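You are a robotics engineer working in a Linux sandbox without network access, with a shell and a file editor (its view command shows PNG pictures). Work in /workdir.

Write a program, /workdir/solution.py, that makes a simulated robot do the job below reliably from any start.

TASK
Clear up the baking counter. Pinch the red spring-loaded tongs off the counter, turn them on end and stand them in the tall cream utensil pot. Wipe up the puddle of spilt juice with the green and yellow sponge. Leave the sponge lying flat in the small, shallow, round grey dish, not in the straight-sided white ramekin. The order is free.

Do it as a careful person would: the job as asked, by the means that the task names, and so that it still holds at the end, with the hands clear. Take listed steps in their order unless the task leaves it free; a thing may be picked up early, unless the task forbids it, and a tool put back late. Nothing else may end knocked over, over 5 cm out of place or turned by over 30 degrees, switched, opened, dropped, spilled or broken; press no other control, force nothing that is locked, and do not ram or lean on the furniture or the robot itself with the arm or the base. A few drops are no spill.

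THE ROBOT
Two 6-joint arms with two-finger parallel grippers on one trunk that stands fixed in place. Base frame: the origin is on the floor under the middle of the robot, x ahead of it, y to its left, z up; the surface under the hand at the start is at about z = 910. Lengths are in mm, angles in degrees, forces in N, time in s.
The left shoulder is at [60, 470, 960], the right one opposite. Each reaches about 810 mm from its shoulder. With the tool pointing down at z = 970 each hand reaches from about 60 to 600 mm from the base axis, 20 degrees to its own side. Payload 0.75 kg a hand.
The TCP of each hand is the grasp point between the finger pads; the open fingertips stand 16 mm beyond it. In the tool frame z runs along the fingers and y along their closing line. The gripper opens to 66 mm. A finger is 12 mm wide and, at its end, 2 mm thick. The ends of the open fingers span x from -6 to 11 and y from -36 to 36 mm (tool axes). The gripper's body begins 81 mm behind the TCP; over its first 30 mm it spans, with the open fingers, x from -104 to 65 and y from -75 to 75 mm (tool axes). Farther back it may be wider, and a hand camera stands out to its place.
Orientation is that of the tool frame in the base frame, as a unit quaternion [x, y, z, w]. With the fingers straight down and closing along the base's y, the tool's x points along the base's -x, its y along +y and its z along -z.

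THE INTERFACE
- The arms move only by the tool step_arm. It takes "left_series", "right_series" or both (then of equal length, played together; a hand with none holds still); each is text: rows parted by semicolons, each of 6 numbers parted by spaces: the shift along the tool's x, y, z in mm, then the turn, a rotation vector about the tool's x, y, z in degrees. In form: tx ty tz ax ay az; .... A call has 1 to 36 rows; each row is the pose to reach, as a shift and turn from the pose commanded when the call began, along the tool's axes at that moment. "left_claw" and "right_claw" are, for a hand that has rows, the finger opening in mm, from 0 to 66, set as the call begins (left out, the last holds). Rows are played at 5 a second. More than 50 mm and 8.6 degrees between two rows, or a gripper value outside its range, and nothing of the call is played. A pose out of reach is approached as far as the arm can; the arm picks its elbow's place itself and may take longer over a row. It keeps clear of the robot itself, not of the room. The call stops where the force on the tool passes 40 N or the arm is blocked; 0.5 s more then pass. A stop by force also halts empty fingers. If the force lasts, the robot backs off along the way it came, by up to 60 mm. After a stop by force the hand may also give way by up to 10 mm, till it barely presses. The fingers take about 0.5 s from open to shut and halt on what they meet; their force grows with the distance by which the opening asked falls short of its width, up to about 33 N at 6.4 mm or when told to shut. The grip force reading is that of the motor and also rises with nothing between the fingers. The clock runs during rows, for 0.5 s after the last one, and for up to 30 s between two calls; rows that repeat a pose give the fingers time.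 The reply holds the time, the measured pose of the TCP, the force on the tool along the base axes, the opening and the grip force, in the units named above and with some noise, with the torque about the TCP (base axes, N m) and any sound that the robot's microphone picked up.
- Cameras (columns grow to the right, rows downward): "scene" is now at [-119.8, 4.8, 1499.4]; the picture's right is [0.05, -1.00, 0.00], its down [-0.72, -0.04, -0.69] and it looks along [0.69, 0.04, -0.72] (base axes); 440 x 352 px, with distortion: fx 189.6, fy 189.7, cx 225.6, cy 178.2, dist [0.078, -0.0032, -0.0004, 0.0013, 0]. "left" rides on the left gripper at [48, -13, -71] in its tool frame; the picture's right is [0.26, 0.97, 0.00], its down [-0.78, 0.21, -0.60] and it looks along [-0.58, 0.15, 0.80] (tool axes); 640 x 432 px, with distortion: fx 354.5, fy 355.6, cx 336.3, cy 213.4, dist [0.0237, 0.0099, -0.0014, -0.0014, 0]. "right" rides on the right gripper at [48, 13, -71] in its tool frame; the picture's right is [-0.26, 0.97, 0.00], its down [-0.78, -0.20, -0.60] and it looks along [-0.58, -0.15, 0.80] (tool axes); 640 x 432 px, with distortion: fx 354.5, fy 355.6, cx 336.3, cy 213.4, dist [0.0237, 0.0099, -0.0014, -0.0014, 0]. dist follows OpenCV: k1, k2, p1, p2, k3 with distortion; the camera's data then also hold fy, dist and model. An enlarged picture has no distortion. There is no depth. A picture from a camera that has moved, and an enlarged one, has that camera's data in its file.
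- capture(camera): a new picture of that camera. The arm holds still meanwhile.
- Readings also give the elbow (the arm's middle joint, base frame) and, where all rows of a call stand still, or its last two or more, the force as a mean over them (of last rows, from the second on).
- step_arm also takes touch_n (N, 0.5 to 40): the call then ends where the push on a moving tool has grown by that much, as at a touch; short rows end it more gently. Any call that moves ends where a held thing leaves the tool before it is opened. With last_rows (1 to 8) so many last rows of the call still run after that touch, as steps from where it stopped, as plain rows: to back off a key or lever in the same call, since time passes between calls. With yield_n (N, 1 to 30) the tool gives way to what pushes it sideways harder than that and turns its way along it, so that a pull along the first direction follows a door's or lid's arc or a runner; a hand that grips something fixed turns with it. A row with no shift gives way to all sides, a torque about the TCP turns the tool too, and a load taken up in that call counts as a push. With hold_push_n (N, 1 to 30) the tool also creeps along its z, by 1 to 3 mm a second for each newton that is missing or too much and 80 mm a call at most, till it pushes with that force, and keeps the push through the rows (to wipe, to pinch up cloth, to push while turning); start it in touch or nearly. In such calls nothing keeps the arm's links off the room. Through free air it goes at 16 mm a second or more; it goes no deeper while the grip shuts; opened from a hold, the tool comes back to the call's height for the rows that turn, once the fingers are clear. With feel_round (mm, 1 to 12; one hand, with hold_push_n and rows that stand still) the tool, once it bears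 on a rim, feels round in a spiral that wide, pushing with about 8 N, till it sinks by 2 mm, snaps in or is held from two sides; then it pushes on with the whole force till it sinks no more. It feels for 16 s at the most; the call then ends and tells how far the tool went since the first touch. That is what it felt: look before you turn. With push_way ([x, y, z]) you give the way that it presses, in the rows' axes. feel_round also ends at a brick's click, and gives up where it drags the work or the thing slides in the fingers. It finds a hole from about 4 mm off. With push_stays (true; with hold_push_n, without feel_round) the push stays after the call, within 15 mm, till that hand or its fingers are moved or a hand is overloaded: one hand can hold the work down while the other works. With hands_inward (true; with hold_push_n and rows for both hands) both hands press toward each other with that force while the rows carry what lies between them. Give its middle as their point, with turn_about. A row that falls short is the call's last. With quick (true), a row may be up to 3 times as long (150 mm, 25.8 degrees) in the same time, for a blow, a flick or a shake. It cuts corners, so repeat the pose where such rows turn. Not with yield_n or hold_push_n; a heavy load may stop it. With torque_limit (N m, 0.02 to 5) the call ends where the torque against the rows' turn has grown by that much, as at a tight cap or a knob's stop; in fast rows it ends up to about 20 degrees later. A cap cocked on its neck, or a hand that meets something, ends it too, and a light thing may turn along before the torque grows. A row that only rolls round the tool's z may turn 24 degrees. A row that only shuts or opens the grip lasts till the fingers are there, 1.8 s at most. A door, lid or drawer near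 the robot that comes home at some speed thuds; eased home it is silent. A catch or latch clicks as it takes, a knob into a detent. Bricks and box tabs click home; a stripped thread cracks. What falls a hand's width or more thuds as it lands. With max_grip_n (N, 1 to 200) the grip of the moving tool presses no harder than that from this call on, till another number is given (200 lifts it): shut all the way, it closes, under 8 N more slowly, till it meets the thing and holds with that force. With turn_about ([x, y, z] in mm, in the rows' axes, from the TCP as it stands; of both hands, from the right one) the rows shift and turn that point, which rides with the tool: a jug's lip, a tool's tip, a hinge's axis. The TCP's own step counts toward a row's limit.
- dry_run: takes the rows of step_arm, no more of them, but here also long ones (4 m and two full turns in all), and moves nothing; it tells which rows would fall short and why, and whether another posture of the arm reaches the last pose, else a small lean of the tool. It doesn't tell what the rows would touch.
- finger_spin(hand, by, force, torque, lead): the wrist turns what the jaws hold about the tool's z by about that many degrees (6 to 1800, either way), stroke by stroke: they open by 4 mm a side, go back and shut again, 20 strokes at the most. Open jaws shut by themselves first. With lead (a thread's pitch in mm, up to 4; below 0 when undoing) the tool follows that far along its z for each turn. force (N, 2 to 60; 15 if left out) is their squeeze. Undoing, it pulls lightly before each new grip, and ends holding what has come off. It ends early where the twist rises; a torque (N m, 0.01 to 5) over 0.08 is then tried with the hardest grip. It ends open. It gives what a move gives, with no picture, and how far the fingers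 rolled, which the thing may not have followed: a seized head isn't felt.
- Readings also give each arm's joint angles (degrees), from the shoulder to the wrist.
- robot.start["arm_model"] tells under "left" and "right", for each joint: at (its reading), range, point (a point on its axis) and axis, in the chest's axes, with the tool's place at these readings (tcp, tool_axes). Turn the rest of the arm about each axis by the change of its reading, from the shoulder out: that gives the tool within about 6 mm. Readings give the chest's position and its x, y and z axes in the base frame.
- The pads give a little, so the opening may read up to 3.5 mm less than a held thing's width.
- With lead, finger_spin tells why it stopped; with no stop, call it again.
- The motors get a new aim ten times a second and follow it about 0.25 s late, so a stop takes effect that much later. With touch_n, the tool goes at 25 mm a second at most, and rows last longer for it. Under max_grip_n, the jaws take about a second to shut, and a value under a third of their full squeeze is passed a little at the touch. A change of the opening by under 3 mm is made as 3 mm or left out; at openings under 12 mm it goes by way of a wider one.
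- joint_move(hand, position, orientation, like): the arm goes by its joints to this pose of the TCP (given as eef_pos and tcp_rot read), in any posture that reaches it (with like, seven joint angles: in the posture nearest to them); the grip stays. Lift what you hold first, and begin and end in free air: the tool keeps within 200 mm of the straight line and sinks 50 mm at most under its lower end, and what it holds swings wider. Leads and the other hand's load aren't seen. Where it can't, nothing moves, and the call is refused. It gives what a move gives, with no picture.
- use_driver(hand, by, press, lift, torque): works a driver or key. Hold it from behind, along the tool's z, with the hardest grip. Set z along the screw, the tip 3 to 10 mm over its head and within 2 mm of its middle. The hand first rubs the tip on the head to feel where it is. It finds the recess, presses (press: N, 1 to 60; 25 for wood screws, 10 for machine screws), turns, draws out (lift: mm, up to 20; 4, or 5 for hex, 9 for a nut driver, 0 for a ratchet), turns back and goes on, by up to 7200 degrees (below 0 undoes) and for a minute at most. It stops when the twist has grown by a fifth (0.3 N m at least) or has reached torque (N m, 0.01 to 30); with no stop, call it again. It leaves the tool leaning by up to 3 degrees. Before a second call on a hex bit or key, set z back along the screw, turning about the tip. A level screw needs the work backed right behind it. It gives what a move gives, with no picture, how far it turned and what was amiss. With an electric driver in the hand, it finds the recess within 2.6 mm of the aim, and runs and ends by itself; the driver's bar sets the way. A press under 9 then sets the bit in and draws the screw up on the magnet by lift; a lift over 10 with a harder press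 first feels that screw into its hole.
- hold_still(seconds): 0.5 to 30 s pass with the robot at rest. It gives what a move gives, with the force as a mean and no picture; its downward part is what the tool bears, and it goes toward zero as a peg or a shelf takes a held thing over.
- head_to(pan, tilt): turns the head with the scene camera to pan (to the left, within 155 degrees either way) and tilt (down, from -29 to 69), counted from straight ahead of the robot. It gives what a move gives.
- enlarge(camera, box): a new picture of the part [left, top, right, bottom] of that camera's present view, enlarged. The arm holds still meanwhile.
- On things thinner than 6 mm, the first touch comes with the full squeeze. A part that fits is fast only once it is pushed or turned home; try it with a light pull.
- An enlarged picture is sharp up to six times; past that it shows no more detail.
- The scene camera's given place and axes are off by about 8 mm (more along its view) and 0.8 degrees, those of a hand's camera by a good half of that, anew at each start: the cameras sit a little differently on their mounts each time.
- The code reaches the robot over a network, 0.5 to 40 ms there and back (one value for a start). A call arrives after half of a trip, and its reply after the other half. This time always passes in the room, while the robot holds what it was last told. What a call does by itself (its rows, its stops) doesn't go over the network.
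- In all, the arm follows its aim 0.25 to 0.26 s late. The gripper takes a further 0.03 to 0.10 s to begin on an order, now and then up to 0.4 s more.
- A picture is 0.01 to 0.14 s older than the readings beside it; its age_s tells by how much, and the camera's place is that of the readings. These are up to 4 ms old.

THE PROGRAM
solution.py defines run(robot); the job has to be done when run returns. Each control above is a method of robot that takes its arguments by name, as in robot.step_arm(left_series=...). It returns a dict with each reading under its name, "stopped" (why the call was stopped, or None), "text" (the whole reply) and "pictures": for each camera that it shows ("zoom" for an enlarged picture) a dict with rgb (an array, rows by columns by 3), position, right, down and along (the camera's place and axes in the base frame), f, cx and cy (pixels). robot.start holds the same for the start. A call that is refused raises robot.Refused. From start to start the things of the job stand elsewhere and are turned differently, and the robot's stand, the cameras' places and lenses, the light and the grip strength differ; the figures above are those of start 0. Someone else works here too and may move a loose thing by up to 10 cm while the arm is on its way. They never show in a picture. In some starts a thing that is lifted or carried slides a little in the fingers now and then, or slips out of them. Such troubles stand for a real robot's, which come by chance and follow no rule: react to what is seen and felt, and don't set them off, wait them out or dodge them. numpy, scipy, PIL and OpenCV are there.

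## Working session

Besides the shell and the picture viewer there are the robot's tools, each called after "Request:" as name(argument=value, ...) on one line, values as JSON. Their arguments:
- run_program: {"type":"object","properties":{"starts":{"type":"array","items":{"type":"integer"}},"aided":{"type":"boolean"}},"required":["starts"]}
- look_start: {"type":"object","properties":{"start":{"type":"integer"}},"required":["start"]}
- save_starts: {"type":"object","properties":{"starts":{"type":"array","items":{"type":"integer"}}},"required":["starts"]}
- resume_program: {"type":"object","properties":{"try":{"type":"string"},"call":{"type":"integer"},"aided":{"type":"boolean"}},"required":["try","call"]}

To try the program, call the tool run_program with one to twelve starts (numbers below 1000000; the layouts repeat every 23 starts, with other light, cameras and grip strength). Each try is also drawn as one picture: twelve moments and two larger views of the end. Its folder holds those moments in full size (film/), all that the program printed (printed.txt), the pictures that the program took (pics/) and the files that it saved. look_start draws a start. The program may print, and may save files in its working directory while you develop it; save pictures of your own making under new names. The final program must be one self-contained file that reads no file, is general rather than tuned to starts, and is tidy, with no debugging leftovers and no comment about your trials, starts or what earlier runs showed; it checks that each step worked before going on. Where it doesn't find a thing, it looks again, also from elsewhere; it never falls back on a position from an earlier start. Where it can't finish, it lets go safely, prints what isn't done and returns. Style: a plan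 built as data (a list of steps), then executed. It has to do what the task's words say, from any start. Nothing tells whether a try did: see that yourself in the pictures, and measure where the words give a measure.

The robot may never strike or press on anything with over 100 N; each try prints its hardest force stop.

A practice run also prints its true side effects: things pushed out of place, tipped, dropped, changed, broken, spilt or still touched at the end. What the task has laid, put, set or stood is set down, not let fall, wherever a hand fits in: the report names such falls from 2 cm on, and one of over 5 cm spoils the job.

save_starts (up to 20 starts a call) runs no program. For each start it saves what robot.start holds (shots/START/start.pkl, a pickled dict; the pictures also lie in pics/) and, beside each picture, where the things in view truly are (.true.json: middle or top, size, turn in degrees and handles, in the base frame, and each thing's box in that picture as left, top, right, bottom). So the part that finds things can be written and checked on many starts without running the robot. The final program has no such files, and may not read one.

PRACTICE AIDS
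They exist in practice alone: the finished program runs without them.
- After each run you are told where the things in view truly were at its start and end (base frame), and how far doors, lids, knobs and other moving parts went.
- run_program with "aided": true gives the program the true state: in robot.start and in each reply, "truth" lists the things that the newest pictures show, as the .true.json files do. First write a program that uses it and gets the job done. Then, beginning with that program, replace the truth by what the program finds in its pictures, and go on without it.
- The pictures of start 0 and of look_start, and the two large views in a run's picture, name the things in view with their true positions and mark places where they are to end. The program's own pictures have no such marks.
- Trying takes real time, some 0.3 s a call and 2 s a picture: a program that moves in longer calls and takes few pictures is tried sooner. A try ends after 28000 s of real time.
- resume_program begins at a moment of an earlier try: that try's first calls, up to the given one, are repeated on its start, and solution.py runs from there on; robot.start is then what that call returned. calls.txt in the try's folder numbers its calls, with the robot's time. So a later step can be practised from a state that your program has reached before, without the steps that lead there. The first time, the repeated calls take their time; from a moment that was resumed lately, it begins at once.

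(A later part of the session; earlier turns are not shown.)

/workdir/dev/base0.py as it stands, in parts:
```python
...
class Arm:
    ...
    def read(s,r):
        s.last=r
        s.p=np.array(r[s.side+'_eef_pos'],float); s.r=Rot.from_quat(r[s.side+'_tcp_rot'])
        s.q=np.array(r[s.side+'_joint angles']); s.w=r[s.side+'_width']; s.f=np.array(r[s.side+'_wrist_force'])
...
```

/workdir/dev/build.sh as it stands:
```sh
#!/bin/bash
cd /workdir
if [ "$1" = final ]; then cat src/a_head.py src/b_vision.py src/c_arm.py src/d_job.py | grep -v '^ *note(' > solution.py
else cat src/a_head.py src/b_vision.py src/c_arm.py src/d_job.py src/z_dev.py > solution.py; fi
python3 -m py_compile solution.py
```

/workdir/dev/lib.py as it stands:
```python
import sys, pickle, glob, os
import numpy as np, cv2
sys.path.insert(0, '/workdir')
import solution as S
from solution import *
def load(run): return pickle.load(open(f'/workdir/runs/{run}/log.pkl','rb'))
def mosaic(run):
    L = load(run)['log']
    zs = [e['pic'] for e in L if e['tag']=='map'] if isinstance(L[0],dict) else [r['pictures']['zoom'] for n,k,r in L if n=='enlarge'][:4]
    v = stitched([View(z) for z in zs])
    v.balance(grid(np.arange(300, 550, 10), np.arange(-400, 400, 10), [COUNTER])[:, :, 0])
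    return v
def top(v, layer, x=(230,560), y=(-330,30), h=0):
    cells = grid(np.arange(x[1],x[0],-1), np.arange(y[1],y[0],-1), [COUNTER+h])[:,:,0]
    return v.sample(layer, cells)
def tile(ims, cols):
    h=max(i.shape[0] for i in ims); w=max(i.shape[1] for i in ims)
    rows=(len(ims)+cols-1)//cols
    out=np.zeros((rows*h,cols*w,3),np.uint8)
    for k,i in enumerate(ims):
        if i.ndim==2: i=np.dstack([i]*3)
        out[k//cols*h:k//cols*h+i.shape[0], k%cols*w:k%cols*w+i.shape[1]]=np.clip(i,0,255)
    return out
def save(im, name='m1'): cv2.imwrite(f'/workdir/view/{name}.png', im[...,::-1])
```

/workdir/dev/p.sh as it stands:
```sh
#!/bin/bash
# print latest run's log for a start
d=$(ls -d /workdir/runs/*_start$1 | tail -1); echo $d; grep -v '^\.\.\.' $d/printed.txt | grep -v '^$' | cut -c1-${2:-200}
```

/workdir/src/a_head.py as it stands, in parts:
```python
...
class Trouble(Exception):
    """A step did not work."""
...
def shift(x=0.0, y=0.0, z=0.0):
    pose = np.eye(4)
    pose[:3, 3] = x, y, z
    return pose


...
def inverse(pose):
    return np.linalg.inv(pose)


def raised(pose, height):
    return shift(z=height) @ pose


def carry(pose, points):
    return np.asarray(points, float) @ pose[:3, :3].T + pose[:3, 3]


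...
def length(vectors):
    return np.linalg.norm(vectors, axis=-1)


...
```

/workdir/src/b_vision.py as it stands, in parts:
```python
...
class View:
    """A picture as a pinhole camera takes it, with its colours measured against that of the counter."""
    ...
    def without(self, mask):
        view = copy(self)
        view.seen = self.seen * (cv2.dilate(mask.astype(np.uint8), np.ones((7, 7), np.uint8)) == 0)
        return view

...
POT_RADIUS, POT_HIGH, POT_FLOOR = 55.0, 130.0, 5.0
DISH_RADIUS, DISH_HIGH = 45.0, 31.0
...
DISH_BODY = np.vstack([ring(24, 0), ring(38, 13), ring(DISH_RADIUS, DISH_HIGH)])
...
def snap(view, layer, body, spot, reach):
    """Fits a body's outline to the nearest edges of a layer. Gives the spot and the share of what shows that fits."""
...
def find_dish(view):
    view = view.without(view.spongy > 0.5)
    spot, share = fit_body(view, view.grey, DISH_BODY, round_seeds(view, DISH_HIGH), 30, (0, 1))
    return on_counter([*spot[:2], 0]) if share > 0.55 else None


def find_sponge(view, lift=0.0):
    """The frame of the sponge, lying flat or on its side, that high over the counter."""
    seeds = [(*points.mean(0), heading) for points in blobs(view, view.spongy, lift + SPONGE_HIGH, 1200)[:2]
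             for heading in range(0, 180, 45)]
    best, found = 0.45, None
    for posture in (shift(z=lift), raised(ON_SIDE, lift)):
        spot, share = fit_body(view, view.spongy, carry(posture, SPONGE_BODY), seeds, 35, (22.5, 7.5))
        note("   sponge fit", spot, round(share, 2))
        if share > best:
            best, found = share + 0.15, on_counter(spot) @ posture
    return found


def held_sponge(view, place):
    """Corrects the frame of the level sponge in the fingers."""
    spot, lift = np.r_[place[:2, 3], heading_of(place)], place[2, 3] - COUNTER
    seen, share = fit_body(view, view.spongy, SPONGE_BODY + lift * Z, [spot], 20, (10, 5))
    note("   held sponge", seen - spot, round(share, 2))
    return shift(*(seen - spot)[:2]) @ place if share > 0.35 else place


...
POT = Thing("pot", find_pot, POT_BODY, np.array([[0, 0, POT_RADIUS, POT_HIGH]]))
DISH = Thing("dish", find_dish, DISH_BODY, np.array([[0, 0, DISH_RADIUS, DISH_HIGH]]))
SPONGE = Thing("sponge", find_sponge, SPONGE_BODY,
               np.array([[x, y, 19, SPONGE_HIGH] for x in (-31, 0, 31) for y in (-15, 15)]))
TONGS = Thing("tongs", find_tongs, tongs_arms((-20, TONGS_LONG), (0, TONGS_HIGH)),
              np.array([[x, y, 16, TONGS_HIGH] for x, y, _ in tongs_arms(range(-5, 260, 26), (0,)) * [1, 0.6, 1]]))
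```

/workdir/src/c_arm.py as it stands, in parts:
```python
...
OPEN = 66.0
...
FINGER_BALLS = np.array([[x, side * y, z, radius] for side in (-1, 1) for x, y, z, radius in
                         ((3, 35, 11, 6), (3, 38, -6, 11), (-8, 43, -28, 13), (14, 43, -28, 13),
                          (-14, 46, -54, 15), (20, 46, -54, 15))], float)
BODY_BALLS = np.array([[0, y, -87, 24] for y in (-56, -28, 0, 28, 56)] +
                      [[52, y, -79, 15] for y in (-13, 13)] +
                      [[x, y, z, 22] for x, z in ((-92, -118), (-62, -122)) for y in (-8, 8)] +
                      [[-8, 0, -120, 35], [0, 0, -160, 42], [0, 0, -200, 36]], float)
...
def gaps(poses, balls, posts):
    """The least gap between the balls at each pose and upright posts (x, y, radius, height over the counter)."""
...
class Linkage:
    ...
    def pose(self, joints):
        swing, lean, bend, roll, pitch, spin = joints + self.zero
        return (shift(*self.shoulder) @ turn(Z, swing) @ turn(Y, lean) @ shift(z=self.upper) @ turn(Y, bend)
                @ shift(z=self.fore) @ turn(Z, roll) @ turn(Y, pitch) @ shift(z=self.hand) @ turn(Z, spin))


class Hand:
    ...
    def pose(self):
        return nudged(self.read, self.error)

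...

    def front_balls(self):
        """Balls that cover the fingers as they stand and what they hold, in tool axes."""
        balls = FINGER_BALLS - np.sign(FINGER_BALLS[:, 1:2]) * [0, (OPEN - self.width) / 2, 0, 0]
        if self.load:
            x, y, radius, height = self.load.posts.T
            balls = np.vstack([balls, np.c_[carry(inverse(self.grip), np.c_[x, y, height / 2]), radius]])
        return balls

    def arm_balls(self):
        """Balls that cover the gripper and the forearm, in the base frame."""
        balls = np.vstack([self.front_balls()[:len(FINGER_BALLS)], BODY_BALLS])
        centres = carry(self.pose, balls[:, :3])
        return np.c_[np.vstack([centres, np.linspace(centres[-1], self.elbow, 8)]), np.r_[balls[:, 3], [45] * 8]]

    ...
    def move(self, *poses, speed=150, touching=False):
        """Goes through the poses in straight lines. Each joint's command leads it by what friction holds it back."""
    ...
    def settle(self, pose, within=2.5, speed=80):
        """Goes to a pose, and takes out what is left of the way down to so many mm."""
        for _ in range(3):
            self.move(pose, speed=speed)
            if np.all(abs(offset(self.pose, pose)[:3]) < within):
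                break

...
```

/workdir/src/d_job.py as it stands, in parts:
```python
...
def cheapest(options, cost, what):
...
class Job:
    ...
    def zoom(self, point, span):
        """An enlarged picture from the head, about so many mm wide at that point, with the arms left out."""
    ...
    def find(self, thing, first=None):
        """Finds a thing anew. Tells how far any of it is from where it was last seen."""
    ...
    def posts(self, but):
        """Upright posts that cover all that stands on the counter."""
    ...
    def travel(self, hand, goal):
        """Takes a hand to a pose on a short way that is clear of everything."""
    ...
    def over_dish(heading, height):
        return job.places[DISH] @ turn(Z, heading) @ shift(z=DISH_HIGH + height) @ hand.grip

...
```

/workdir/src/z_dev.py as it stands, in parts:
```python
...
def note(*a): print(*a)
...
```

```bash
cd /workdir && cat src/d_job.py
```

```text
# ---------------------------------------------------------------- the robot at the counter

COUNTER_POST = (0, 0, 9999, 0)
UNREACHABLE = 1000
BOWS = ((0, 0, 0), (0, 0, 50), (0, 0, 110), (-70, 0, 40), (0, 70, 40), (0, -70, 40))


def crowding(gap):
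    """The cost of poses that leave these gaps."""
    costs = np.maximum(25 - gap, 0) ** 2 / 10
    return costs.max() + costs.mean()


def strain(leeway):
    """The cost of poses that leave the joints this leeway."""
    costs = np.maximum(25 - leeway, 0) ** 2 / 10 + UNREACHABLE * (leeway < 0)
    return costs.max() + costs.mean()


def cheapest(options, cost, what):
    options = list(options)
    costs = [cost(option) for option in options]
    note("   cheapest", what, round(min(costs), 1))
    if min(costs) >= UNREACHABLE:
        raise Trouble(f"there is no way to {what}")
    return options[int(np.argmin(costs))]


class Job:
    """What the robot knows of the counter, and how it looks and gets about there."""

    def __init__(self, robot):
        self.robot = robot
        self.hands = self.right, self.left = Hand(robot, "right"), Hand(robot, "left")
        self.head = self.counter = self.juice = None
        self.clutter = np.zeros((0, 4))
        self.places = {}
        self.wiped = self.laid = self.turned = self.stood = self.checked = False

    def holder(self, thing):
        return next((hand for hand in self.hands if hand.load is thing), None)

    def zoom(self, point, span):
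        """An enlarged picture from the head, about so many mm wide at that point, with the arms left out."""
        size = np.array(self.head.seen.shape[::-1])
        depth = (point - self.head.eye) @ self.head.pose[:3, 2]
        half = size * np.clip(self.head.lens[0, 0] * span / depth / size[0], 1 / 6, 1) / 2
        middle = np.clip(self.head.pixels(point), half, size - half)
        box = [int(value) for value in (*(middle - half), *(middle + half))]
        view = View(self.robot.enlarge(camera="scene", box=box)["pictures"]["zoom"])
        view.white = self.head.white
        for hand in self.hands:
            view.hide_balls(hand.arm_balls())
        return view

    def panorama(self):
        view = stitched([self.zoom(np.array([410, y, COUNTER]), 500) for y in (430, 145, -145, -430)])
        view.white = self.head.white
        return view

    def views(self, near):
        """Ever more searching looks: near a point, with the empty hands out of the way, and then by their cameras."""
        if near is not None:
            yield self.zoom(near, 460)
        empty = [hand for hand in self.hands if not hand.load]
        for hand in empty:
            self.park(hand)
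        yield self.panorama()
        for hand in empty:
            for share in (0.9, 0.4):
                self.travel(hand, shift(320, hand.rest[1, 3] * share, COUNTER + 220) @ turn(Y, 10) @ DOWN)
                yield hand.look(self.counter)
            self.park(hand)

    def seek(self, name, finder, near=None, first=None):
        found = None if first is None else finder(first)
        for view in () if found is not None else self.views(near):
            found = finder(view)
            if found is not None:
                break
        if found is None:
            raise Trouble(f"the {name} is nowhere to be seen")
        return found

    def find(self, thing, first=None):
        """Finds a thing anew. Tells how far any of it is from where it was last seen."""
        before = self.places.get(thing)
        near = None if before is None else carry(before, thing.body.mean(0))
        place = self.seek(thing.name, self.sponge_in if thing is SPONGE else thing.find, near, first)
        if thing is SPONGE and before is not None and place[:3, 0] @ before[:3, 0] < 0:
            place = place @ turn(Z, 180)
        self.places[thing] = place
        moved = np.inf if before is None else length(carry(place, thing.body) - carry(before, thing.body)).max()
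        note("find", thing.name, place[:3, 3], round(heading_of(place), 1), "moved", round(moved, 1))
        return moved

    def sponge_in(self, view):
        """The sponge lies on the dish where it would be too near it to lie on the counter."""
        if DISH in self.places:
            place = find_sponge(view, DISH_HIGH)
            if place is not None and length(place[:2, 3] - self.places[DISH][:2, 3]) < 30:
                return place
        return find_sponge(view)

    def posts(self, but):
        """Upright posts that cover all that stands on the counter."""
        posts = [self.clutter]
        for thing, place in self.places.items():
            if thing is TONGS and self.stood:
                posts.append([[*self.places[POT][:2, 3], 80, TONGS_LONG + 25]])
            elif thing not in but and not self.holder(thing):
                tops = carry(place, thing.posts[:, [0, 1, 3]])
                posts.append(np.c_[tops[:, :2], thing.posts[:, 2], np.maximum(tops[:, 2] - COUNTER, thing.posts[:, 3])])
        return np.vstack(posts)

    def cost(self, hand, poses, touched=()):
        """How ill these poses suit a hand: for its joints, and for coming near what it is not to touch."""
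        cost = strain(hand.leeway(poses))
        if cost < UNREACHABLE:
            body = gaps(poses, BODY_BALLS, np.vstack([self.posts(()), COUNTER_POST]))
            cost += min(crowding(np.minimum(body, gaps(poses, hand.front_balls(), self.posts(touched)))), 500)
        return cost

    def travel(self, hand, goal):
        """Takes a hand to a pose on a short way that is clear of everything."""
        def way(option):
            up, over, bow = option
            first, last = raised(hand.pose, up), raised(goal, over)
            sweep = hand.sweep(first, last)
            arch = np.sin(np.linspace(0, np.pi, len(sweep) + 1)[1:])
            return first, [shift(*np.multiply(bow, share)) @ pose for pose, share in zip(sweep, arch)]

        def cost(option):
            first, sweep = way(option)
            low = crowding(gaps(sweep, hand.front_balls(), COUNTER_POST))
            return self.cost(hand, [first] * bool(option[0]) + sweep) + low + (sum(option[:2]) + length(option[2])) / 12

        best = cheapest(product((0, 40, 90), (0, 40), BOWS), cost, f"take the {hand.side} hand there")
        note("travel", best)
        first, sweep = way(best)
        hand.move(first, *sweep, goal)

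    def back_off(self, hand, distance=70):
        """Draws the fingers back along their length, as far as the arm allows."""
        way = line(hand.pose, hand.pose @ shift(z=-distance), 10)
        way = way[:int(np.cumprod(hand.leeway(way) > 0).sum())]
        if way:
            hand.move(way[-1], speed=60)

    def park(self, hand):
        if length(hand.pose[:3, 3] - hand.rest[:3, 3]) > 40:
            self.travel(hand, hand.rest)

    def approach(self, thing, plan):
        """Brings a hand down over a thing, looking on the way. The plan gives the hand and its way in the thing's frame."""
        self.find(thing)
        for _ in range(4):
            hand, way = plan(self)
            self.park(self.left if hand is self.right else self.right)
            self.travel(hand, self.places[thing] @ way[0])
            if self.find(thing, hand.look(self.counter)) < 25:
                hand.settle(self.places[thing] @ way[1])
                if self.find(thing, hand.look(self.counter)) < 8:
                    return hand, way[2:]
                self.back_off(hand, 40)
        raise Trouble(f"the {thing.name} does not stay where it is seen")

    def recover(self):
        """After a mishap the empty hands open and get out of the way."""
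        for hand in self.hands:
            if not hand.load:
                if not hand.is_open:
                    hand.release()
                if hand.pose[2, 3] < COUNTER + 80 or length(hand.pose[:2, 3] - self.places.get(POT, np.eye(4))[:2, 3]) < 60:
                    self.back_off(hand)
                self.park(hand)

    def put_back(self):
        """Sets down what the hands hold where they took it up."""
        for hand in self.hands:
            if hand.load:
                self.travel(hand, raised(hand.took_at, 40))
                hand.move(hand.took_at, speed=40, touching=True)
                hand.release()
        self.recover()


def survey(job):
    job.robot.head_to(pan=0, tilt=48)
    job.head = View(job.robot.capture(camera="scene")["pictures"]["scene"])
    view = job.panorama()
    view.balance(grid(np.arange(300, 550, 10), np.arange(-400, 400, 10), [COUNTER])[:, :, 0])
    job.head.white = view.white
    job.counter = CounterMap(view)
    rest = view.without(np.zeros_like(view.seen))
    for thing in (POT, DISH, SPONGE, TONGS):
        place = thing.find(view)
        if place is not None:
            job.places[thing] = place
            rest.hide(carry(place, thing.body), 8)
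    juice = find_juice(view)
    if juice is not None:
        rest.hide(on_the_counter(juice)[0], 8)
    job.clutter = job.counter.clutter(rest)
    job.juice = juice
    note("survey", {t.name: np.r_[p[:2, 3], heading_of(p)] for t, p in job.places.items()}, juice.mean(0), len(job.clutter))


def on_the_counter(points):
    return np.c_[points, np.full(len(points), COUNTER)][None]


# ---------------------------------------------------------------- the sponge

SQUEEZED = 38.0

# The sponge is as wide as the open jaws. So one finger goes down beside it first and nudges it into line, and the
# other then comes down past its far edge: (gap at the first finger, its depth under the sponge's top, roll of the hand).
STRADDLE = ((5, -55, 14), (5, -12, 14), (5, 9, 14), (-4, 9, 14), (-8, 8, 3), (-10, 12, 0), (-10, 22, 0))


def fingertips_at(height, flip, lean):
    """The tool pointing down over a frame's origin and closing along its y, leaning toward its -x."""
    return shift(z=height) @ turn(Y, -lean) @ turn(Z, flip) @ DOWN @ shift(x=-TIP_X, z=-TIP_Z)


def straddle(flip, lean, side):
    edge = shift(y=side * OPEN / 2, z=SPONGE_HIGH)
    return [shift(y=side * gap, z=-depth) @ edge @ turn(X, -side * roll) @ inverse(edge)
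            @ fingertips_at(SPONGE_HIGH, flip, lean) for gap, depth, roll in STRADDLE]


def topple(flip, lean, side):
    """The way to push the sponge over from its side, in its frame."""
    return [inverse(ON_SIDE) @ shift(y=side * across) @ fingertips_at(SPONGE_WIDE + above, flip, lean)
            for across, above in ((0, 50), (0, 15), (0, -9), (20, -9), (55, -2), (55, 40))]


def plan_sponge(job):
    place = job.places[SPONGE]
    way = straddle if place[2, 2] > 0.5 else topple

    def cost(option):
        poses = [place @ pose for pose in way(*option)]
        camera_below = poses[-1][2, 0] < -0.1
        return job.cost(job.right, poses, (SPONGE, DISH)[:1 + (place[2, 3] > COUNTER + 20)]) + abs(option[1]) / 2 + 8 * camera_below

    best = cheapest(product((0, 180), range(-40, 41, 5), (-1, 1)), cost, "reach the sponge")
    note("sponge plan", best)
    return job.right, way(*best)


def pick_up_sponge(job):
    hand, way = job.approach(SPONGE, plan_sponge)
    place = job.places[SPONGE]
    hand.settle(place @ way[0], speed=40)
    for pose in way[1:]:
        hand.move(place @ pose, speed=40, touching=True)
    if place[2, 2] < 0.5:
        raise Trouble("the sponge stood on its side")
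    hand.grasp(SPONGE, shift(y=-way[-1][1, 3]) @ way[-1], SQUEEZED)
    hand.grip = raised(hand.grip, hand.pose[2, 3] - (place @ way[-1])[2, 3])
    hand.move(raised(hand.pose, 25), speed=60)


def lap(job, patch, heading):
    """Frames of the sponge at the corners of a lap that takes it over a patch, and by how much neighbours cut the lap."""
    axes = turn(Z, heading)[:2, :2]
    local = patch @ axes
    middle = on_counter([*axes @ (local.max(0) + local.min(0)) / 2, heading])
    reach = np.maximum(np.ptp(local, axis=0) / 2 + 16 - [SPONGE_LONG / 2, SQUEEZED / 2], [5, 22])
    balls, posts = np.c_[SPONGE.posts[:, :2], np.zeros(6), SPONGE.posts[:, 2]], job.posts(())
    corners, cut = [], 0
    for corner in ((-1, -1), (-1, 1), (1, 1), (1, -1)):
        shares = np.linspace(1, 0.4, 7)
        frames = [middle @ shift(*reach * corner * share) for share in shares]
        best = np.argmax(np.minimum(gaps(frames, balls, posts), 6) + shares)
        corners.append(frames[best])
        cut += 1 - shares[best]
    return corners, cut


def wipe_up_juice(job):
    hand = job.holder(SPONGE)
    if job.juice is None:
        job.juice = job.seek("juice", find_juice)
    points = on_the_counter(job.juice)

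    def cost(heading):
        corners, cut = lap(job, job.juice, heading)
        turned = abs((heading - heading_of(hand.load_place) + 180) % 360 - 180)
        return job.cost(hand, [corner @ hand.grip for corner in corners]) + 60 * cut + turned / 6

    press, before = 4, None
    for _ in range(6):
        for thing in (POT, DISH):
            job.find(thing, job.zoom(job.places[thing][:3, 3], 420) if thing in job.places else None)
        if before is None or job.cost(hand, corners + [aside]) > planned + 30:
            heading = cheapest(range(0, 360, 15), cost, "wipe there")
            corners = [corner @ hand.grip for corner in lap(job, job.juice, heading)[0]]
            middle = on_counter([*job.juice.mean(0), heading]) @ hand.grip
            aside = cheapest([shift(x, y, 40) @ middle for x, y in ((100, 0), (80, -80), (0, -130))],
                             lambda pose: job.cost(hand, [pose]), "get off the juice")
            planned = job.cost(hand, corners + [aside])
            note("wipe heading", heading)
        job.travel(hand, raised(corners[0], 25))
        for corner in corners * 2 + corners[:1]:
            hand.move(raised(corner, -press), speed=80, touching=True)
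        hand.move(raised(hand.pose, 25), speed=80)
        job.travel(hand, aside)
        view = job.zoom(points[0].mean(0), 260)
        shown = view.shows(points)
        if shown.mean() < 0.8:
            raise Trouble("the wiped place is hidden")
        tint = view.sample(cv2.GaussianBlur(view.tones[1], (0, 0), 4), points)
        wet = np.mean(view.sample(cv2.GaussianBlur(view.juicy, (0, 0), 1.5), points)[shown] > 0.5)
        note("wiped: wet", round(wet, 3), "paler", None if before is None else np.percentile((before - tint)[shown], [5, 50, 95]) * 100)
        if wet < 0.02 and before is not None and np.percentile((before - tint)[shown], 90) < 0.03:
            job.wiped = True
            return
        press, before = min(press + 3 * (wet >= 0.02), 10), tint
    raise Trouble("juice is left on the counter")


def lay_sponge_in_dish(job):
    hand = job.holder(SPONGE)

    def over_dish(heading, height):
        return job.places[DISH] @ turn(Z, heading) @ shift(z=DISH_HIGH + height) @ hand.grip

    def cost(heading):
        turned = abs((heading - heading_of(hand.load_place) + 180) % 360 - 180)
        return job.cost(hand, [over_dish(heading, 0), over_dish(heading, 0) @ shift(z=-70)], (DISH,)) + turned / 6

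    job.find(DISH)
    for _ in range(4):
        heading = cheapest(range(0, 360, 15), cost, "reach the dish")
        job.travel(hand, over_dish(heading, 25))
        view = job.zoom(raised(job.places[DISH], DISH_HIGH)[:3, 3], 340)
        hand.grip = inverse(held_sponge(view, hand.load_place)) @ hand.pose
        if job.find(DISH, view) < 12:
            break
    else:
        raise Trouble("the dish does not stay where it is seen")
    hand.settle(over_dish(heading, 12), within=3)
    hand.move(over_dish(heading, -3), speed=30, touching=True)
    job.places[SPONGE] = hand.load_place
    hand.release()
    job.back_off(hand)
    job.find(SPONGE, hand.look(job.counter))
    job.laid = sponge_lies_in_dish(job)
    if not job.laid:
        raise Trouble("the sponge does not lie flat in the dish")
    job.park(hand)


def sponge_lies_in_dish(job):
    place = inverse(job.places[DISH]) @ job.places[SPONGE]
    note("sponge in dish", place[:3, 3])
    return length(place[:2, 3]) < 18 and place[2, 2] > 0.5


# ---------------------------------------------------------------- the tongs

PINCH = 98.0
HOVER = POT_HIGH + 35


def pinch(flip, lean):
    """The tool's pose in the frame of the tongs."""
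    return shift(x=PINCH) @ fingertips_at(15, flip, lean) @ shift(z=10.5)


def on_end(pot, azimuth, tilt):
    """The frame of the tongs on end in the pot, with their tips on its floor."""
    depth = (POT_HIGH - POT_FLOOR) / 2
    return (pot @ turn(Z, azimuth) @ shift(z=POT_FLOOR + depth) @ turn(Y, 90 + tilt)
            @ shift(depth / np.cos(np.radians(tilt)) - TONGS_LONG, 0, -TONGS_HIGH / 2))


def plan_standing(job, hand, grip, tilts=(0, -7, 7, -14, 14)):
    """The cost and the (azimuth, tilt) of the best way into the pot; the head should see the tongs from their side."""
    pot = job.places[POT]
    sight = np.arctan2(*(pot[:2, 3] - job.head.eye[:2])[::-1])

    def cost(option):
        poses = [on_end(pot, *option) @ shift(x=-rise) @ grip for rise in (0, 80, HOVER)]
        cost = strain(hand.leeway(poses + [poses[0] @ shift(z=-70)]))
        if cost < UNREACHABLE:
            cost += crowding(gaps(poses, BODY_BALLS, job.posts((TONGS,))))
        return cost + 2 * abs(option[1]) + 30 * np.cos(np.radians(option[0]) - sight) ** 2

    return min((cost(option), option) for option in product(range(60, 301, 15), tilts))


def plan_tongs(job):
    def way(flip, lean):
        return [pinch(flip, lean) @ shift(z=-back) for back in (100, 45, 0)]

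    def cost(option):
        hand, flip, lean = option
        poses = [job.places[TONGS] @ pose for pose in way(flip, lean)]
        cost = job.cost(hand, poses + [raised(poses[-1], 40)], (TONGS,)) + (lean - 15) ** 2 / 20 + flip / 5
        return cost if cost >= UNREACHABLE else cost + plan_standing(job, hand, pinch(flip, lean), (0, -10, 10))[0]

    hand, flip, lean = cheapest(product(job.hands, (0, 180), (-20, -10, 0, 8, 15, 22)), cost, "reach the tongs")
    note("tongs plan", hand.side, flip, lean)
    return hand, way(flip, lean)


def pinch_tongs(job):
    job.turned = False
    job.find(POT)
    hand, way = job.approach(TONGS, plan_tongs)
    hand.settle(job.places[TONGS] @ way[0], speed=50)
    hand.grasp(TONGS, way[0], 4)
    hand.move(raised(hand.pose, 40), speed=60)


def turn_tongs_on_end(job):
    """Holds them on end over the pot, looking again till both are seen where they should be."""
    hand = job.holder(TONGS)
    for _ in range(5):
        cost, stance = plan_standing(job, hand, hand.grip)
        note("standing", round(cost, 1), stance)
        if cost >= UNREACHABLE:
            raise Trouble("there is no way to reach into the pot")
        job.travel(hand, on_end(job.places[POT], *stance) @ shift(x=-HOVER) @ hand.grip)
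        view = job.zoom(raised(job.places[POT], 230)[:3, 3], 520)
        job.find(POT, view)
        place = held_tongs(view, hand.load_place, hand.grip[0, 3])
        if place is None:
            raise Trouble("the tongs are not to be seen in the hand")
        hand.grip = inverse(place) @ hand.pose
        job.places[TONGS] = on_end(job.places[POT], *stance)
        miss = offset(place, job.places[TONGS] @ shift(x=-HOVER))
        if length(miss[:3]) < 20 and length(miss[3:]) < 8:
            job.turned = True
            return
    raise Trouble("the tongs do not come to hang over the pot")


def stand_tongs_in_pot(job):
    hand, seat = job.holder(TONGS), job.places[TONGS]
    job.turned = False
    hand.settle(seat @ shift(x=15 - HOVER) @ hand.grip, within=4)
    for rise in (130, 115, 80, 50, 34, 22, 14, 8, 2, -4, -10, -16):
        goal = seat @ shift(x=-rise) @ hand.grip
        if gaps(goal, FINGER_BALLS, job.posts((TONGS,))[-4:]).min() < 2:
            break
        hand.move(goal, speed=60, touching=True)
        held_back = offset(hand.pose, goal)[:3] @ seat[:3, 0]
        note("lower", rise, round(held_back, 1))
        if held_back > 7:
            break
    if rise > 60:
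        hand.move(seat @ shift(x=-HOVER) @ hand.grip, speed=60)
        raise Trouble("the tongs do not go into the pot")
    hand.move(raised(hand.pose, 1), touching=True)
    hand.release(26, 38, 52)
    job.stood = True
    job.back_off(hand, 100)
    job.stood = tongs_stand_in(job.zoom(raised(job.places[POT], 160)[:3, 3], 400), job.places[POT])
    if not job.stood:
        raise Trouble("the tongs do not stand in the pot")


def clear_hands_and_check(job):
    for hand in job.hands:
        job.park(hand)
    if job.laid:
        view = job.zoom(raised(job.places[DISH], DISH_HIGH)[:3, 3], 340)
        job.find(DISH, view)
        job.find(SPONGE, view)
        job.laid = sponge_lies_in_dish(job)
    if job.stood:
        view = job.zoom(raised(job.places[POT], 140)[:3, 3], 440)
        job.find(POT, view)
        job.stood = tongs_stand_in(view, job.places[POT])
    job.checked = True


# ---------------------------------------------------------------- the plan

@dataclass(frozen=True)
class Step:
    """A step is taken while it is not done. With its last try spent, the other steps with its thing go as well."""
    words: str
    act: Callable
    done: Callable
    tries: int
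    thing: Thing = None


PLAN = [
    Step("look over the counter", survey, lambda job: job.counter, 2),
    Step("pick up the sponge", pick_up_sponge, lambda job: job.laid or job.holder(SPONGE), 8, SPONGE),
    Step("wipe up the juice", wipe_up_juice, lambda job: job.wiped or job.laid, 5),
    Step("lay the sponge in the dish", lay_sponge_in_dish, lambda job: job.laid, 6, SPONGE),
    Step("pinch the tongs", pinch_tongs, lambda job: job.stood or job.holder(TONGS), 6, TONGS),
    Step("turn the tongs on end", turn_tongs_on_end, lambda job: job.stood or job.turned, 7, TONGS),
    Step("stand the tongs in the pot", stand_tongs_in_pot, lambda job: job.stood, 4, TONGS),
    Step("clear the hands and check the work", clear_hands_and_check, lambda job: job.checked, 4),
]


def run(robot):
    job, tries, dropped = Job(robot), Counter(), set()

    def attempt(words, act):
        try:
            act(job)
        except (Trouble, robot.Refused) as trouble:
            print(f"Could not {words}: {trouble}.")
            return False
        return True

    while step := next((step for step in PLAN if step not in dropped and not step.done(job)), None):
        note("=====", step.words)
        job.checked = False
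        tries[step] += 1
        if tries[step] > step.tries:
            dropped |= {other for other in PLAN if other is step or step.thing and other.thing is step.thing}
            if step.thing:
                attempt("let go safely", Job.put_back)
        elif not attempt(step.words, step.act):
            attempt("get clear", Job.recover)
    undone = [words for words, done in (("wipe up the juice", job.wiped), ("lay the sponge in the dish", job.laid),
                                        ("stand the tongs in the pot", job.stood)) if not done]
    print("Not done: " + "; ".join(undone) + "." if undone else "The counter is cleared.")
```

```bash
cd /workdir && ls runs/ && ls runs/014_start1 runs/014_start1/pics && dev/p.sh 1 170 | grep -v '^play\|   left\|cheapest' | head -120
```

```text
002_start1
004_start0
005_start0
006_start10
007_start0
007_start1
007_start10
007_start11
007_start2
007_start3
007_start4
007_start5
007_start6
007_start7
007_start8
007_start9
008_start0
009_start0
010_start0
011_start0
012_start0
013_start0
014_start1
runs/014_start1:
calls.txt
film
film.png
log.pkl
pics
printed.txt
solution.py

runs/014_start1/pics:
000_left.json
000_left.png
000_right.json
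000_right.png
000_scene.json
000_scene.png
002_scene.json
002_scene.png
003_zoom.json
003_zoom.png
004_zoom.json
004_zoom.png
005_zoom.json
005_zoom.png
006_zoom.json
006_zoom.png
007_zoom.json
007_zoom.png
011_right.json
011_right.png
013_right.json
013_right.png
023_zoom.json
023_zoom.png
024_zoom.json
024_zoom.png
040_zoom.json
040_zoom.png
041_zoom.json
041_zoom.png
042_zoom.json
042_zoom.png
058_zoom.json
058_zoom.png
059_zoom.json
059_zoom.png
062_zoom.json
062_zoom.png
063_zoom.json
063_zoom.png
064_zoom.json
064_zoom.png
065_zoom.json
065_zoom.png
066_zoom.json
066_zoom.png
067_zoom.json
067_zoom.png
069_left.json
069_left.png
072_left.json
072_left.png
074_zoom.json
074_zoom.png
075_zoom.json
075_zoom.png
076_zoom.json
076_zoom.png
077_zoom.json
077_zoom.png
078_zoom.json
078_zoom.png
081_left.json
081_left.png
083_left.json
083_left.png
086_zoom.json
086_zoom.png
087_zoom.json
087_zoom.png
088_zoom.json
088_zoom.png
089_zoom.json
089_zoom.png
090_zoom.json
090_zoom.png
092_left.json
092_left.png
094_left.json
094_left.png
097_zoom.json
097_zoom.png
098_zoom.json
098_zoom.png
099_zoom.json
099_zoom.png
100_zoom.json
100_zoom.png
101_zoom.json
101_zoom.png
103_left.json
103_left.png
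105_left.json
105_left.png
108_zoom.json
108_zoom.png
109_zoom.json
109_zoom.png
110_zoom.json
110_zoom.png
111_zoom.json
111_zoom.png
112_zoom.json
112_zoom.png
114_left.json
114_left.png
117_left.json
117_left.png
119_zoom.json
119_zoom.png
120_zoom.json
120_zoom.png
121_zoom.json
121_zoom.png
122_zoom.json
122_zoom.png
123_zoom.json
123_zoom.png
126_left.json
126_left.png
128_left.json
128_left.png
137_zoom.json
137_zoom.png
138_zoom.json
138_zoom.png
141_left.json
141_left.png
143_left.json
143_left.png
151_zoom.json
151_zoom.png
153_zoom.json
153_zoom.png
176_zoom.json
176_zoom.png
178_zoom.json
178_zoom.png
/workdir/runs/014_start1
===== look over the counter
   #2 truth tongs [293.0, 231.0, 925.0] -125.0 8 None [905.0, 946.0]
   #2 truth utensil pot [421.0, 14.0, 975.0] 68.0 0 None [910.0, 1040.0]
   #2 truth sponge [450.0, -120.0, 926.0] None None 942.0 None
   #2 truth soap dish [450.0, -262.0, 926.0] -106.0 0 None [910.0, 942.0]
   sponge fit [ 436.4 -127.8   88.5] 0.88
   sponge fit [ 419.5 -126.    88.7] 0.79
survey {'pot': array([410. ,   5.7,   0. ]), 'dish': array([ 433.8, -268.3,    0. ]), 'sponge': array([ 436.4, -127.8,   88.5]), 'tongs': array([ 351.2,  339. , -126. ])}
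===== pick up the sponge
   sponge fit [ 406.4 -120.6   88.4] 0.97
   sponge fit [ 389.4 -118.4   89.2] 0.71
   sponge fit [ 437.1 -127.7   88.7] 1.0
   sponge fit [ 420.  -125.7   88.9] 0.83
find sponge [ 437.1 -127.7  910. ] 88.7 moved 0.9
sponge plan (180, 5, 1)
travel (0, 0, (0, 0, 0))
travel (0, 0, (0, 0, 0))
mount [-0.7  7.7  3.9] 0.51
look right error [-10.8 -12.9  -0.2   0.5   2.3  -3.8] at [ 416.  -145.  1019.8]
   sponge fit [ 457.  -128.3   -0.7] 0.69
   sponge fit [431.8 -96.9  89. ] 0.86
   sponge fit [ 437.4 -126.9   89. ] 1.0
   sponge fit [ 426.  -112.5   89.4] 0.64
find sponge [ 437.4 -126.9  910. ] 89.0 moved 1.1
mount [-0.4  7.7  3.9] 0.5
look right error [-11.1 -13.3  -0.3   0.4   2.3  -3.8] at [ 427.  -131.3  977.4]
   sponge fit [ 444.9 -102.7   89. ] 0.69
   sponge fit [432.8 -82.6  89.4] 0.67
   sponge fit [ 437.4 -126.5   89. ] 1.0
   sponge fit [ 437.2 -104.1   62.1] 0.21
find sponge [ 437.4 -126.5  910. ] 89.0 moved 0.4
===== wipe up the juice
   #20 truth sponge [464.0, -119.0, 946.0] None None 964.0 None
find pot [410.    5.6 910. ] 0.0 moved 0.1
find dish [ 433.9 -268.4  910. ] 0.0 moved 0.1
wipe heading 90
travel (0, 0, (0, 0, 0))
travel (0, 0, (0, 0, 0))
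   #34 truth sponge [434.0, -135.0, 960.0] None None 978.0 None
wiped: wet 0.0 paler None
find pot [410.1   5.6 910. ] 0.0 moved 0.1
find dish [ 433.9 -268.4  910. ] 0.0 moved 0.0
travel (0, 0, (0, 0, 0))
travel (0, 0, (0, 0, 0))
   #49 truth sponge [432.0, -132.0, 960.0] None None 978.0 None
wiped: wet 0.0 paler [1.  1.5 2.3]
===== lay the sponge in the dish
find dish [ 433.9 -268.4  910. ] 0.0 moved 0.0
travel (0, 40, (0, 0, 0))
   #52 truth sponge [445.0, -260.0, 975.0] None None 993.0 None
   held sponge [-11.    4.9  -1.7] 0.81
travel (0, 0, (0, 0, 0))
   #59 truth sponge [444.0, -260.0, 975.0] None None 993.0 None
mount [ 0.6 -1.  -3.3] 0.6
look left error [ 0.2 -7.1 -0.9  4.4 -3.6 -0. ] at [ 320.5  353.1 1130.2]
travel (0, 0, (0, 0, 0))
   #61 truth sponge [444.0, -261.0, 974.0] None None 992.0 None
mount [ 0.6 -1.  -3.3] 0.62
look left error [ -3.9 -12.8  -4.    2.8  -4.6   0.6] at [ 316.3  152.9 1124.9]
travel (0, 0, (0, 0, 0))
Could not lay the sponge in the dish: the dish is nowhere to be seen.
===== lay the sponge in the dish
   #63 truth sponge [444.0, -261.0, 973.0] None None 991.0 None
travel (0, 0, (0, 0, 0))
look left error [-0.1 -7.  -1.3  4.7 -3.3  0.1] at [ 318.3  366.7 1134.7]
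travel (0, 0, (0, 0, 0))
   #71 truth sponge [444.0, -261.0, 972.0] None None 991.0 None
look left error [ -3.7 -13.   -4.    2.8  -4.6   0.6] at [ 319.1  149.3 1123.2]
travel (0, 0, (0, 0, 0))
Could not lay the sponge in the dish: the dish is nowhere to be seen.
===== lay the sponge in the dish
   #73 truth sponge [444.0, -261.0, 972.0] None None 990.0 None
travel (0, 0, (0, 0, 0))
look left error [-0.1 -6.8 -1.5  4.6 -3.3 -0. ] at [ 324.1  363.5 1131.1]
travel (0, 0, (0, 0, 0))
   #81 truth sponge [444.0, -261.0, 971.0] None None 990.0 None
look left error [ -3.7 -13.2  -3.9   2.8  -4.5   0.7] at [ 318.1  153.4 1127.5]
travel (0, 0, (0, 0, 0))
Could not lay the sponge in the dish: the dish is nowhere to be seen.
===== lay the sponge in the dish
   #83 truth sponge [444.0, -261.0, 971.0] None None 989.0 None
travel (0, 0, (0, 0, 0))
look left error [-0.1 -6.4 -1.2  4.7 -3.3  0. ] at [ 320.2  364.9 1132.4]
travel (0, 0, (0, 0, 0))
look left error [ -3.7 -12.9  -3.8   2.9  -4.6   0.7] at [ 321.2  152.8 1126.2]
travel (0, 0, (0, 0, 0))
Could not lay the sponge in the dish: the dish is nowhere to be seen.
===== lay the sponge in the dish
travel (0, 0, (0, 0, 0))
look left error [-0.  -6.9 -1.4  4.7 -3.2  0.1] at [ 322.4  366.8 1133.1]
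travel (0, 0, (0, 0, 0))
   #101 truth sponge [444.0, -261.0, 970.0] None None 989.0 None
look left error [ -3.6 -13.   -4.1   2.8  -4.5   0.6] at [ 316.7  153.5 1124.6]
travel (0, 0, (0, 0, 0))
Could not lay the sponge in the dish: the dish is nowhere to be seen.
===== lay the sponge in the dish
travel (0, 0, (0, 0, 0))
look left error [ 0.  -7.  -1.3  4.7 -3.3  0.1] at [ 323.1  365.6 1136. ]
travel (0, 0, (0, 0, 0))
look left error [ -3.6 -12.8  -4.2   2.8  -4.7   0.6] at [ 316.3  151.7 1125.9]
travel (0, 0, (0, 0, 0))
Could not lay the sponge in the dish: the dish is nowhere to be seen.
===== lay the sponge in the dish
travel (40, 0, (0, 0, 0))
travel (0, 0, (0, 0, 0))
===== pinch the tongs
   #118 truth sponge [486.0, -119.0, 926.0] None None 942.0 None
find pot [410.1   5.5 910. ] 0.0 moved 0.1
find tongs [351.  337.7 910. ] -126.2 moved 1.3
tongs plan left 0 15
travel (0, 0, (0, 0, 0))
look left error [-2.5 -4.4 -5.2  3.6 -2.1 -1.2] at [ 308.4  287.8 1031. ]
find tongs [349.1 335.8 910. ] -126.0 moved 2.8
look left error [-3.5 -4.1 -5.3  3.1 -2.  -2. ] at [298.  265.2 976.6]
find tongs [351.1 336.2 910. ] -126.3 moved 2.2
===== turn the tongs on end
standing 0.0 (90, 0)
travel (40, 0, (0, 0, 50))
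   #129 truth tongs [416.0, -2.0, 1206.0] 16.0 88 None [1070.0, 1343.0]
```

```bash
cd /workdir && python3 dev/mont.py view/m1.png 3 1 runs/014_start1/pics/058_zoom.png runs/014_start1/pics/059_zoom.png runs/014_start1/pics/062_zoom.png runs/014_start1/pics/063_zoom.png runs/014_start1/pics/153_zoom.png runs/014_start1/pics/178_zoom.png; cat dev/mont.py
```

```text
import sys,cv2,numpy as np
def mont(ims,cols,scale=1.0):
    ims=[cv2.resize(i,None,fx=scale,fy=scale,interpolation=cv2.INTER_CUBIC if scale>1 else cv2.INTER_AREA) for i in ims]
    h=max(i.shape[0] for i in ims);w=max(i.shape[1] for i in ims)
    rows=(len(ims)+cols-1)//cols
    o=np.zeros((rows*h,cols*w,3),np.uint8)
    for k,i in enumerate(ims):
        o[k//cols*h:k//cols*h+i.shape[0],k%cols*w:k%cols*w+i.shape[1]]=i
    return o
if __name__=='__main__':
    out=sys.argv[1];cols=int(sys.argv[2]);sc=float(sys.argv[3])
    ims=[]
    for f in sys.argv[4:]:
        i=cv2.imread(f); cv2.putText(i,'/'.join(f.split('/')[-3::2]),(3,14),0,0.45,(0,255,255),1); ims.append(i)
    cv2.imwrite(out,mont(ims,cols,sc))
```

View /workdir/view/m1.png

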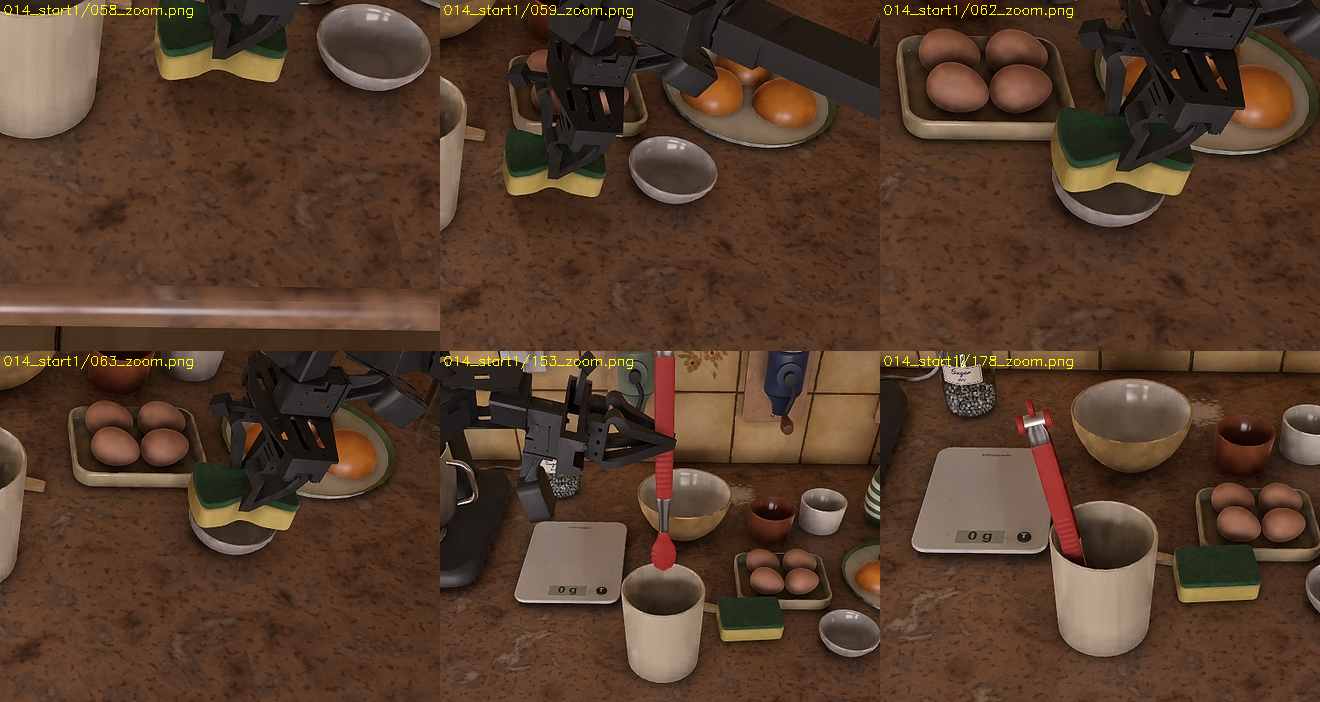

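```bash
cd /workdir && python3 - <<'EOF'
import re
p='src/b_vision.py'; s=open(p).read()
s=s.replace('''def find_sponge(view, lift=0.0):''','''def dish_shows_at(view, place):
    """Whether what the sponge leaves to be seen of the dish is at that place."""
    spot, share = snap(view.without(view.spongy > 0.5), view.grey, DISH_BODY, np.r_[place[:2, 3], 0], 5)
    note("   dish shows", spot[:2] - place[:2, 3], round(share, 2))
    return share > 0.25 and length(spot[:2] - place[:2, 3]) < 5


def find_sponge(view, lift=0.0):''')
s=s.replace('''    """Corrects the frame of the level sponge in the fingers."""''','''    """Corrects the frame of the level sponge in the fingers, across the line of sight."""''')
s=s.replace('''    note("   held sponge", seen - spot, round(share, 2))
    return shift(*(seen - spot)[:2]) @ place if share > 0.35 else place
''','''    miss, sight = np.r_[(seen - spot)[:2], 0], place[:3, 3] - view.eye
    note("   held sponge", miss - sight * (miss @ sight) / (sight @ sight), round(share, 2))
    return shift(*miss - sight * (miss @ sight) / (sight @ sight)) @ place if share > 0.35 else place
''')
open(p,'w').write(s)

p='src/c_arm.py'; s=open(p).read()
s=s.replace('''    def front_balls(self):
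        """Balls that cover the fingers as they stand and what they hold, in tool axes."""
        balls = FINGER_BALLS - np.sign(FINGER_BALLS[:, 1:2]) * [0, (OPEN - self.width) / 2, 0, 0]
        if self.load:
            x, y, radius, height = self.load.posts.T
            balls = np.vstack([balls, np.c_[carry(inverse(self.grip), np.c_[x, y, height / 2]), radius]])
        return balls
''','''    def finger_balls(self):
        """Balls that cover the fingers as they stand, in tool axes."""
        return FINGER_BALLS - np.sign(FINGER_BALLS[:, 1:2]) * [0, (OPEN - self.width) / 2, 0, 0]

    def front_balls(self):
        """Balls that cover the fingers and what they hold, in tool axes."""
        if not self.load:
            return self.finger_balls()
        x, y, radius, height = self.load.posts.T
        return np.vstack([self.finger_balls(), np.c_[carry(inverse(self.grip), np.c_[x, y, height / 2]), radius]])
''')
s=s.replace("np.vstack([self.front_balls()[:len(FINGER_BALLS)], BODY_BALLS])","np.vstack([self.finger_balls(), BODY_BALLS])")
open(p,'w').write(s)

p='src/d_job.py'; s=open(p).read()
s=s.replace("if length(hand.pose[:3, 3] - hand.rest[:3, 3]) > 40:","if length(hand.pose[:3, 3] - hand.rest[:3, 3]) > 90:")
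old=s[s.index("    job.find(DISH)\n    for _ in range(4):"):s.index("    hand.move(over_dish(heading, -3)")]
new='''    for _ in range(4):
        job.find(DISH)
        heading = cheapest(range(0, 360, 15), cost, "reach the dish")
        job.travel(hand, over_dish(heading, 20))
        view = job.zoom(raised(job.places[DISH], DISH_HIGH)[:3, 3], 300)
        hand.grip = inverse(held_sponge(view, hand.load_place)) @ hand.pose
        if dish_shows_at(view, job.places[DISH]):
            break
        hand.move(raised(hand.pose, 70))
    else:
        raise Trouble("the dish does not stay where it is seen")
    hand.settle(over_dish(heading, 10), within=3)
'''
s=s.replace(old,new)
s=s.replace('''        if gaps(goal, FINGER_BALLS, job.posts((TONGS,))[-4:]).min() < 2:''','''        if gaps(goal, hand.finger_balls(), [*job.places[POT][:2, 3], POT_RADIUS, POT_HIGH]).min() < 2:''')
s=s.replace('''    if rise > 60:
        hand.move(seat''','''    if rise > 60 or job.find(POT) > 12:
        hand.move(seat''')
s=s.replace('''        job.find(DISH, view)
        job.find(SPONGE, view)
''','''        if not dish_shows_at(view, job.places[DISH]):
            job.find(DISH, view)
        job.find(SPONGE, view)
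''')
open(p,'w').write(s)
EOF
bash dev/build.sh && python3 - <<'EOF'
import sys; sys.path.insert(0,'/workdir/dev')
from lib import *
L=load('014_start1')['log']
m=mosaic('014_start1')
dish=find_dish(m); print(dish[:3,3])
for i,(n,k,r) in enumerate(L[:70]):
    if n=='enlarge' and i>45:
        v=View(r['pictures']['zoom']); v.white=m.white
        print(i, dish_shows_at(v,dish), [dish_shows_at(v,shift(*d)@dish) for d in ((10,0),(0,10),(-20,0),(0,-30))])
EOF
```

```text
[ 433.8 -268.3  910. ]
   dish shows [-0.  -0.3] 1.0
   dish shows [-8.9  0.1] 0.5
   dish shows [ 0.4 -9.3] 0.27
   dish shows [ 5.4 -0.7] 0.14
   dish shows [0. 0.] 0.0
48 True [np.False_, np.False_, np.False_, False]
   dish shows [ 0.  -0.1] 1.0
   dish shows [-8.4  0.3] 0.42
   dish shows [ 0.2 -9. ] 0.35
   dish shows [11.1  0.4] 0.18
   dish shows [0. 0.] 0.0
49 True [np.False_, np.False_, np.False_, False]
   dish shows [ 0.6 -0.9] 0.81
   dish shows [-0.8  3.5] 0.28
   dish shows [ 2.1 -0.7] 0.21
   dish shows [0. 0.] 0.0
   dish shows [0. 0.] 0.0
51 True [np.True_, np.False_, False, False]
   dish shows [ 0.1 -0.5] 0.81
   dish shows [0. 0.] 0.0
   dish shows [-3.2 -7.8] 0.32
   dish shows [0. 0.] 0.0
   dish shows [0. 0.] 0.0
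52 True [False, np.False_, False, False]
   dish shows [0. 0.] 0.0
   dish shows [0. 0.] 0.0
   dish shows [0. 0.] 0.0
   dish shows [0. 0.] 0.0
   dish shows [0. 0.] 0.0
53 False [False, False, False, False]
   dish shows [0. 0.] 0.0
   dish shows [0. 0.] 0.0
   dish shows [0. 0.] 0.0
   dish shows [0. 0.] 0.0
   dish shows [0. 0.] 0.0
54 False [False, False, False, False]
   dish shows [ 0.2 -0.8] 0.78
   dish shows [0. 0.] 0.0
   dish shows [-1.3 -4.6] 0.2
   dish shows [0. 0.] 0.0
   dish shows [0. 0.] 0.0
55 True [False, np.False_, False, False]
   dish shows [ 0.2 -0.8] 0.78
   dish shows [-0.6  4.6] 0.28
   dish shows [-2.8 -7.1] 0.27
   dish shows [0. 0.] 0.0
   dish shows [0. 0.] 0.0
56 True [np.True_, np.False_, False, False]
   dish shows [ 0.4 -0.9] 0.72
   dish shows [0. 0.] 0.0
   dish shows [-0.1 -5.3] 0.24
   dish shows [0. 0.] 0.0
   dish shows [0. 0.] 0.0
62 True [False, np.False_, False, False]
   dish shows [0. 0.] 0.0
   dish shows [0. 0.] 0.0
   dish shows [0. 0.] 0.0
   dish shows [0. 0.] 0.0
   dish shows [0. 0.] 0.0
63 False [False, False, False, False]
   dish shows [0. 0.] 0.0
   dish shows [0. 0.] 0.0
   dish shows [0. 0.] 0.0
   dish shows [0. 0.] 0.0
   dish shows [0. 0.] 0.0
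64 False [False, False, False, False]
   dish shows [ 0.8 -1. ] 0.75
   dish shows [0. 0.] 0.0
   dish shows [-0.3 -4.8] 0.2
   dish shows [0. 0.] 0.0
   dish shows [0. 0.] 0.0
65 True [False, np.False_, False, False]
   dish shows [ 0.2 -0.8] 0.72
   dish shows [0. 0.] 0.0
   dish shows [-1.3 -8. ] 0.35
   dish shows [0. 0.] 0.0
   dish shows [0. 0.] 0.0
66 True [False, np.False_, False, False]
```

```bash
cd /workdir && sed -i 's/return share > 0.25 and length(spot\[:2\] - place\[:2, 3\]) < 5/return share > 0.4 and length(spot[:2] - place[:2, 3]) < 5/' src/b_vision.py && bash dev/build.sh
```

```text
(no output)
```

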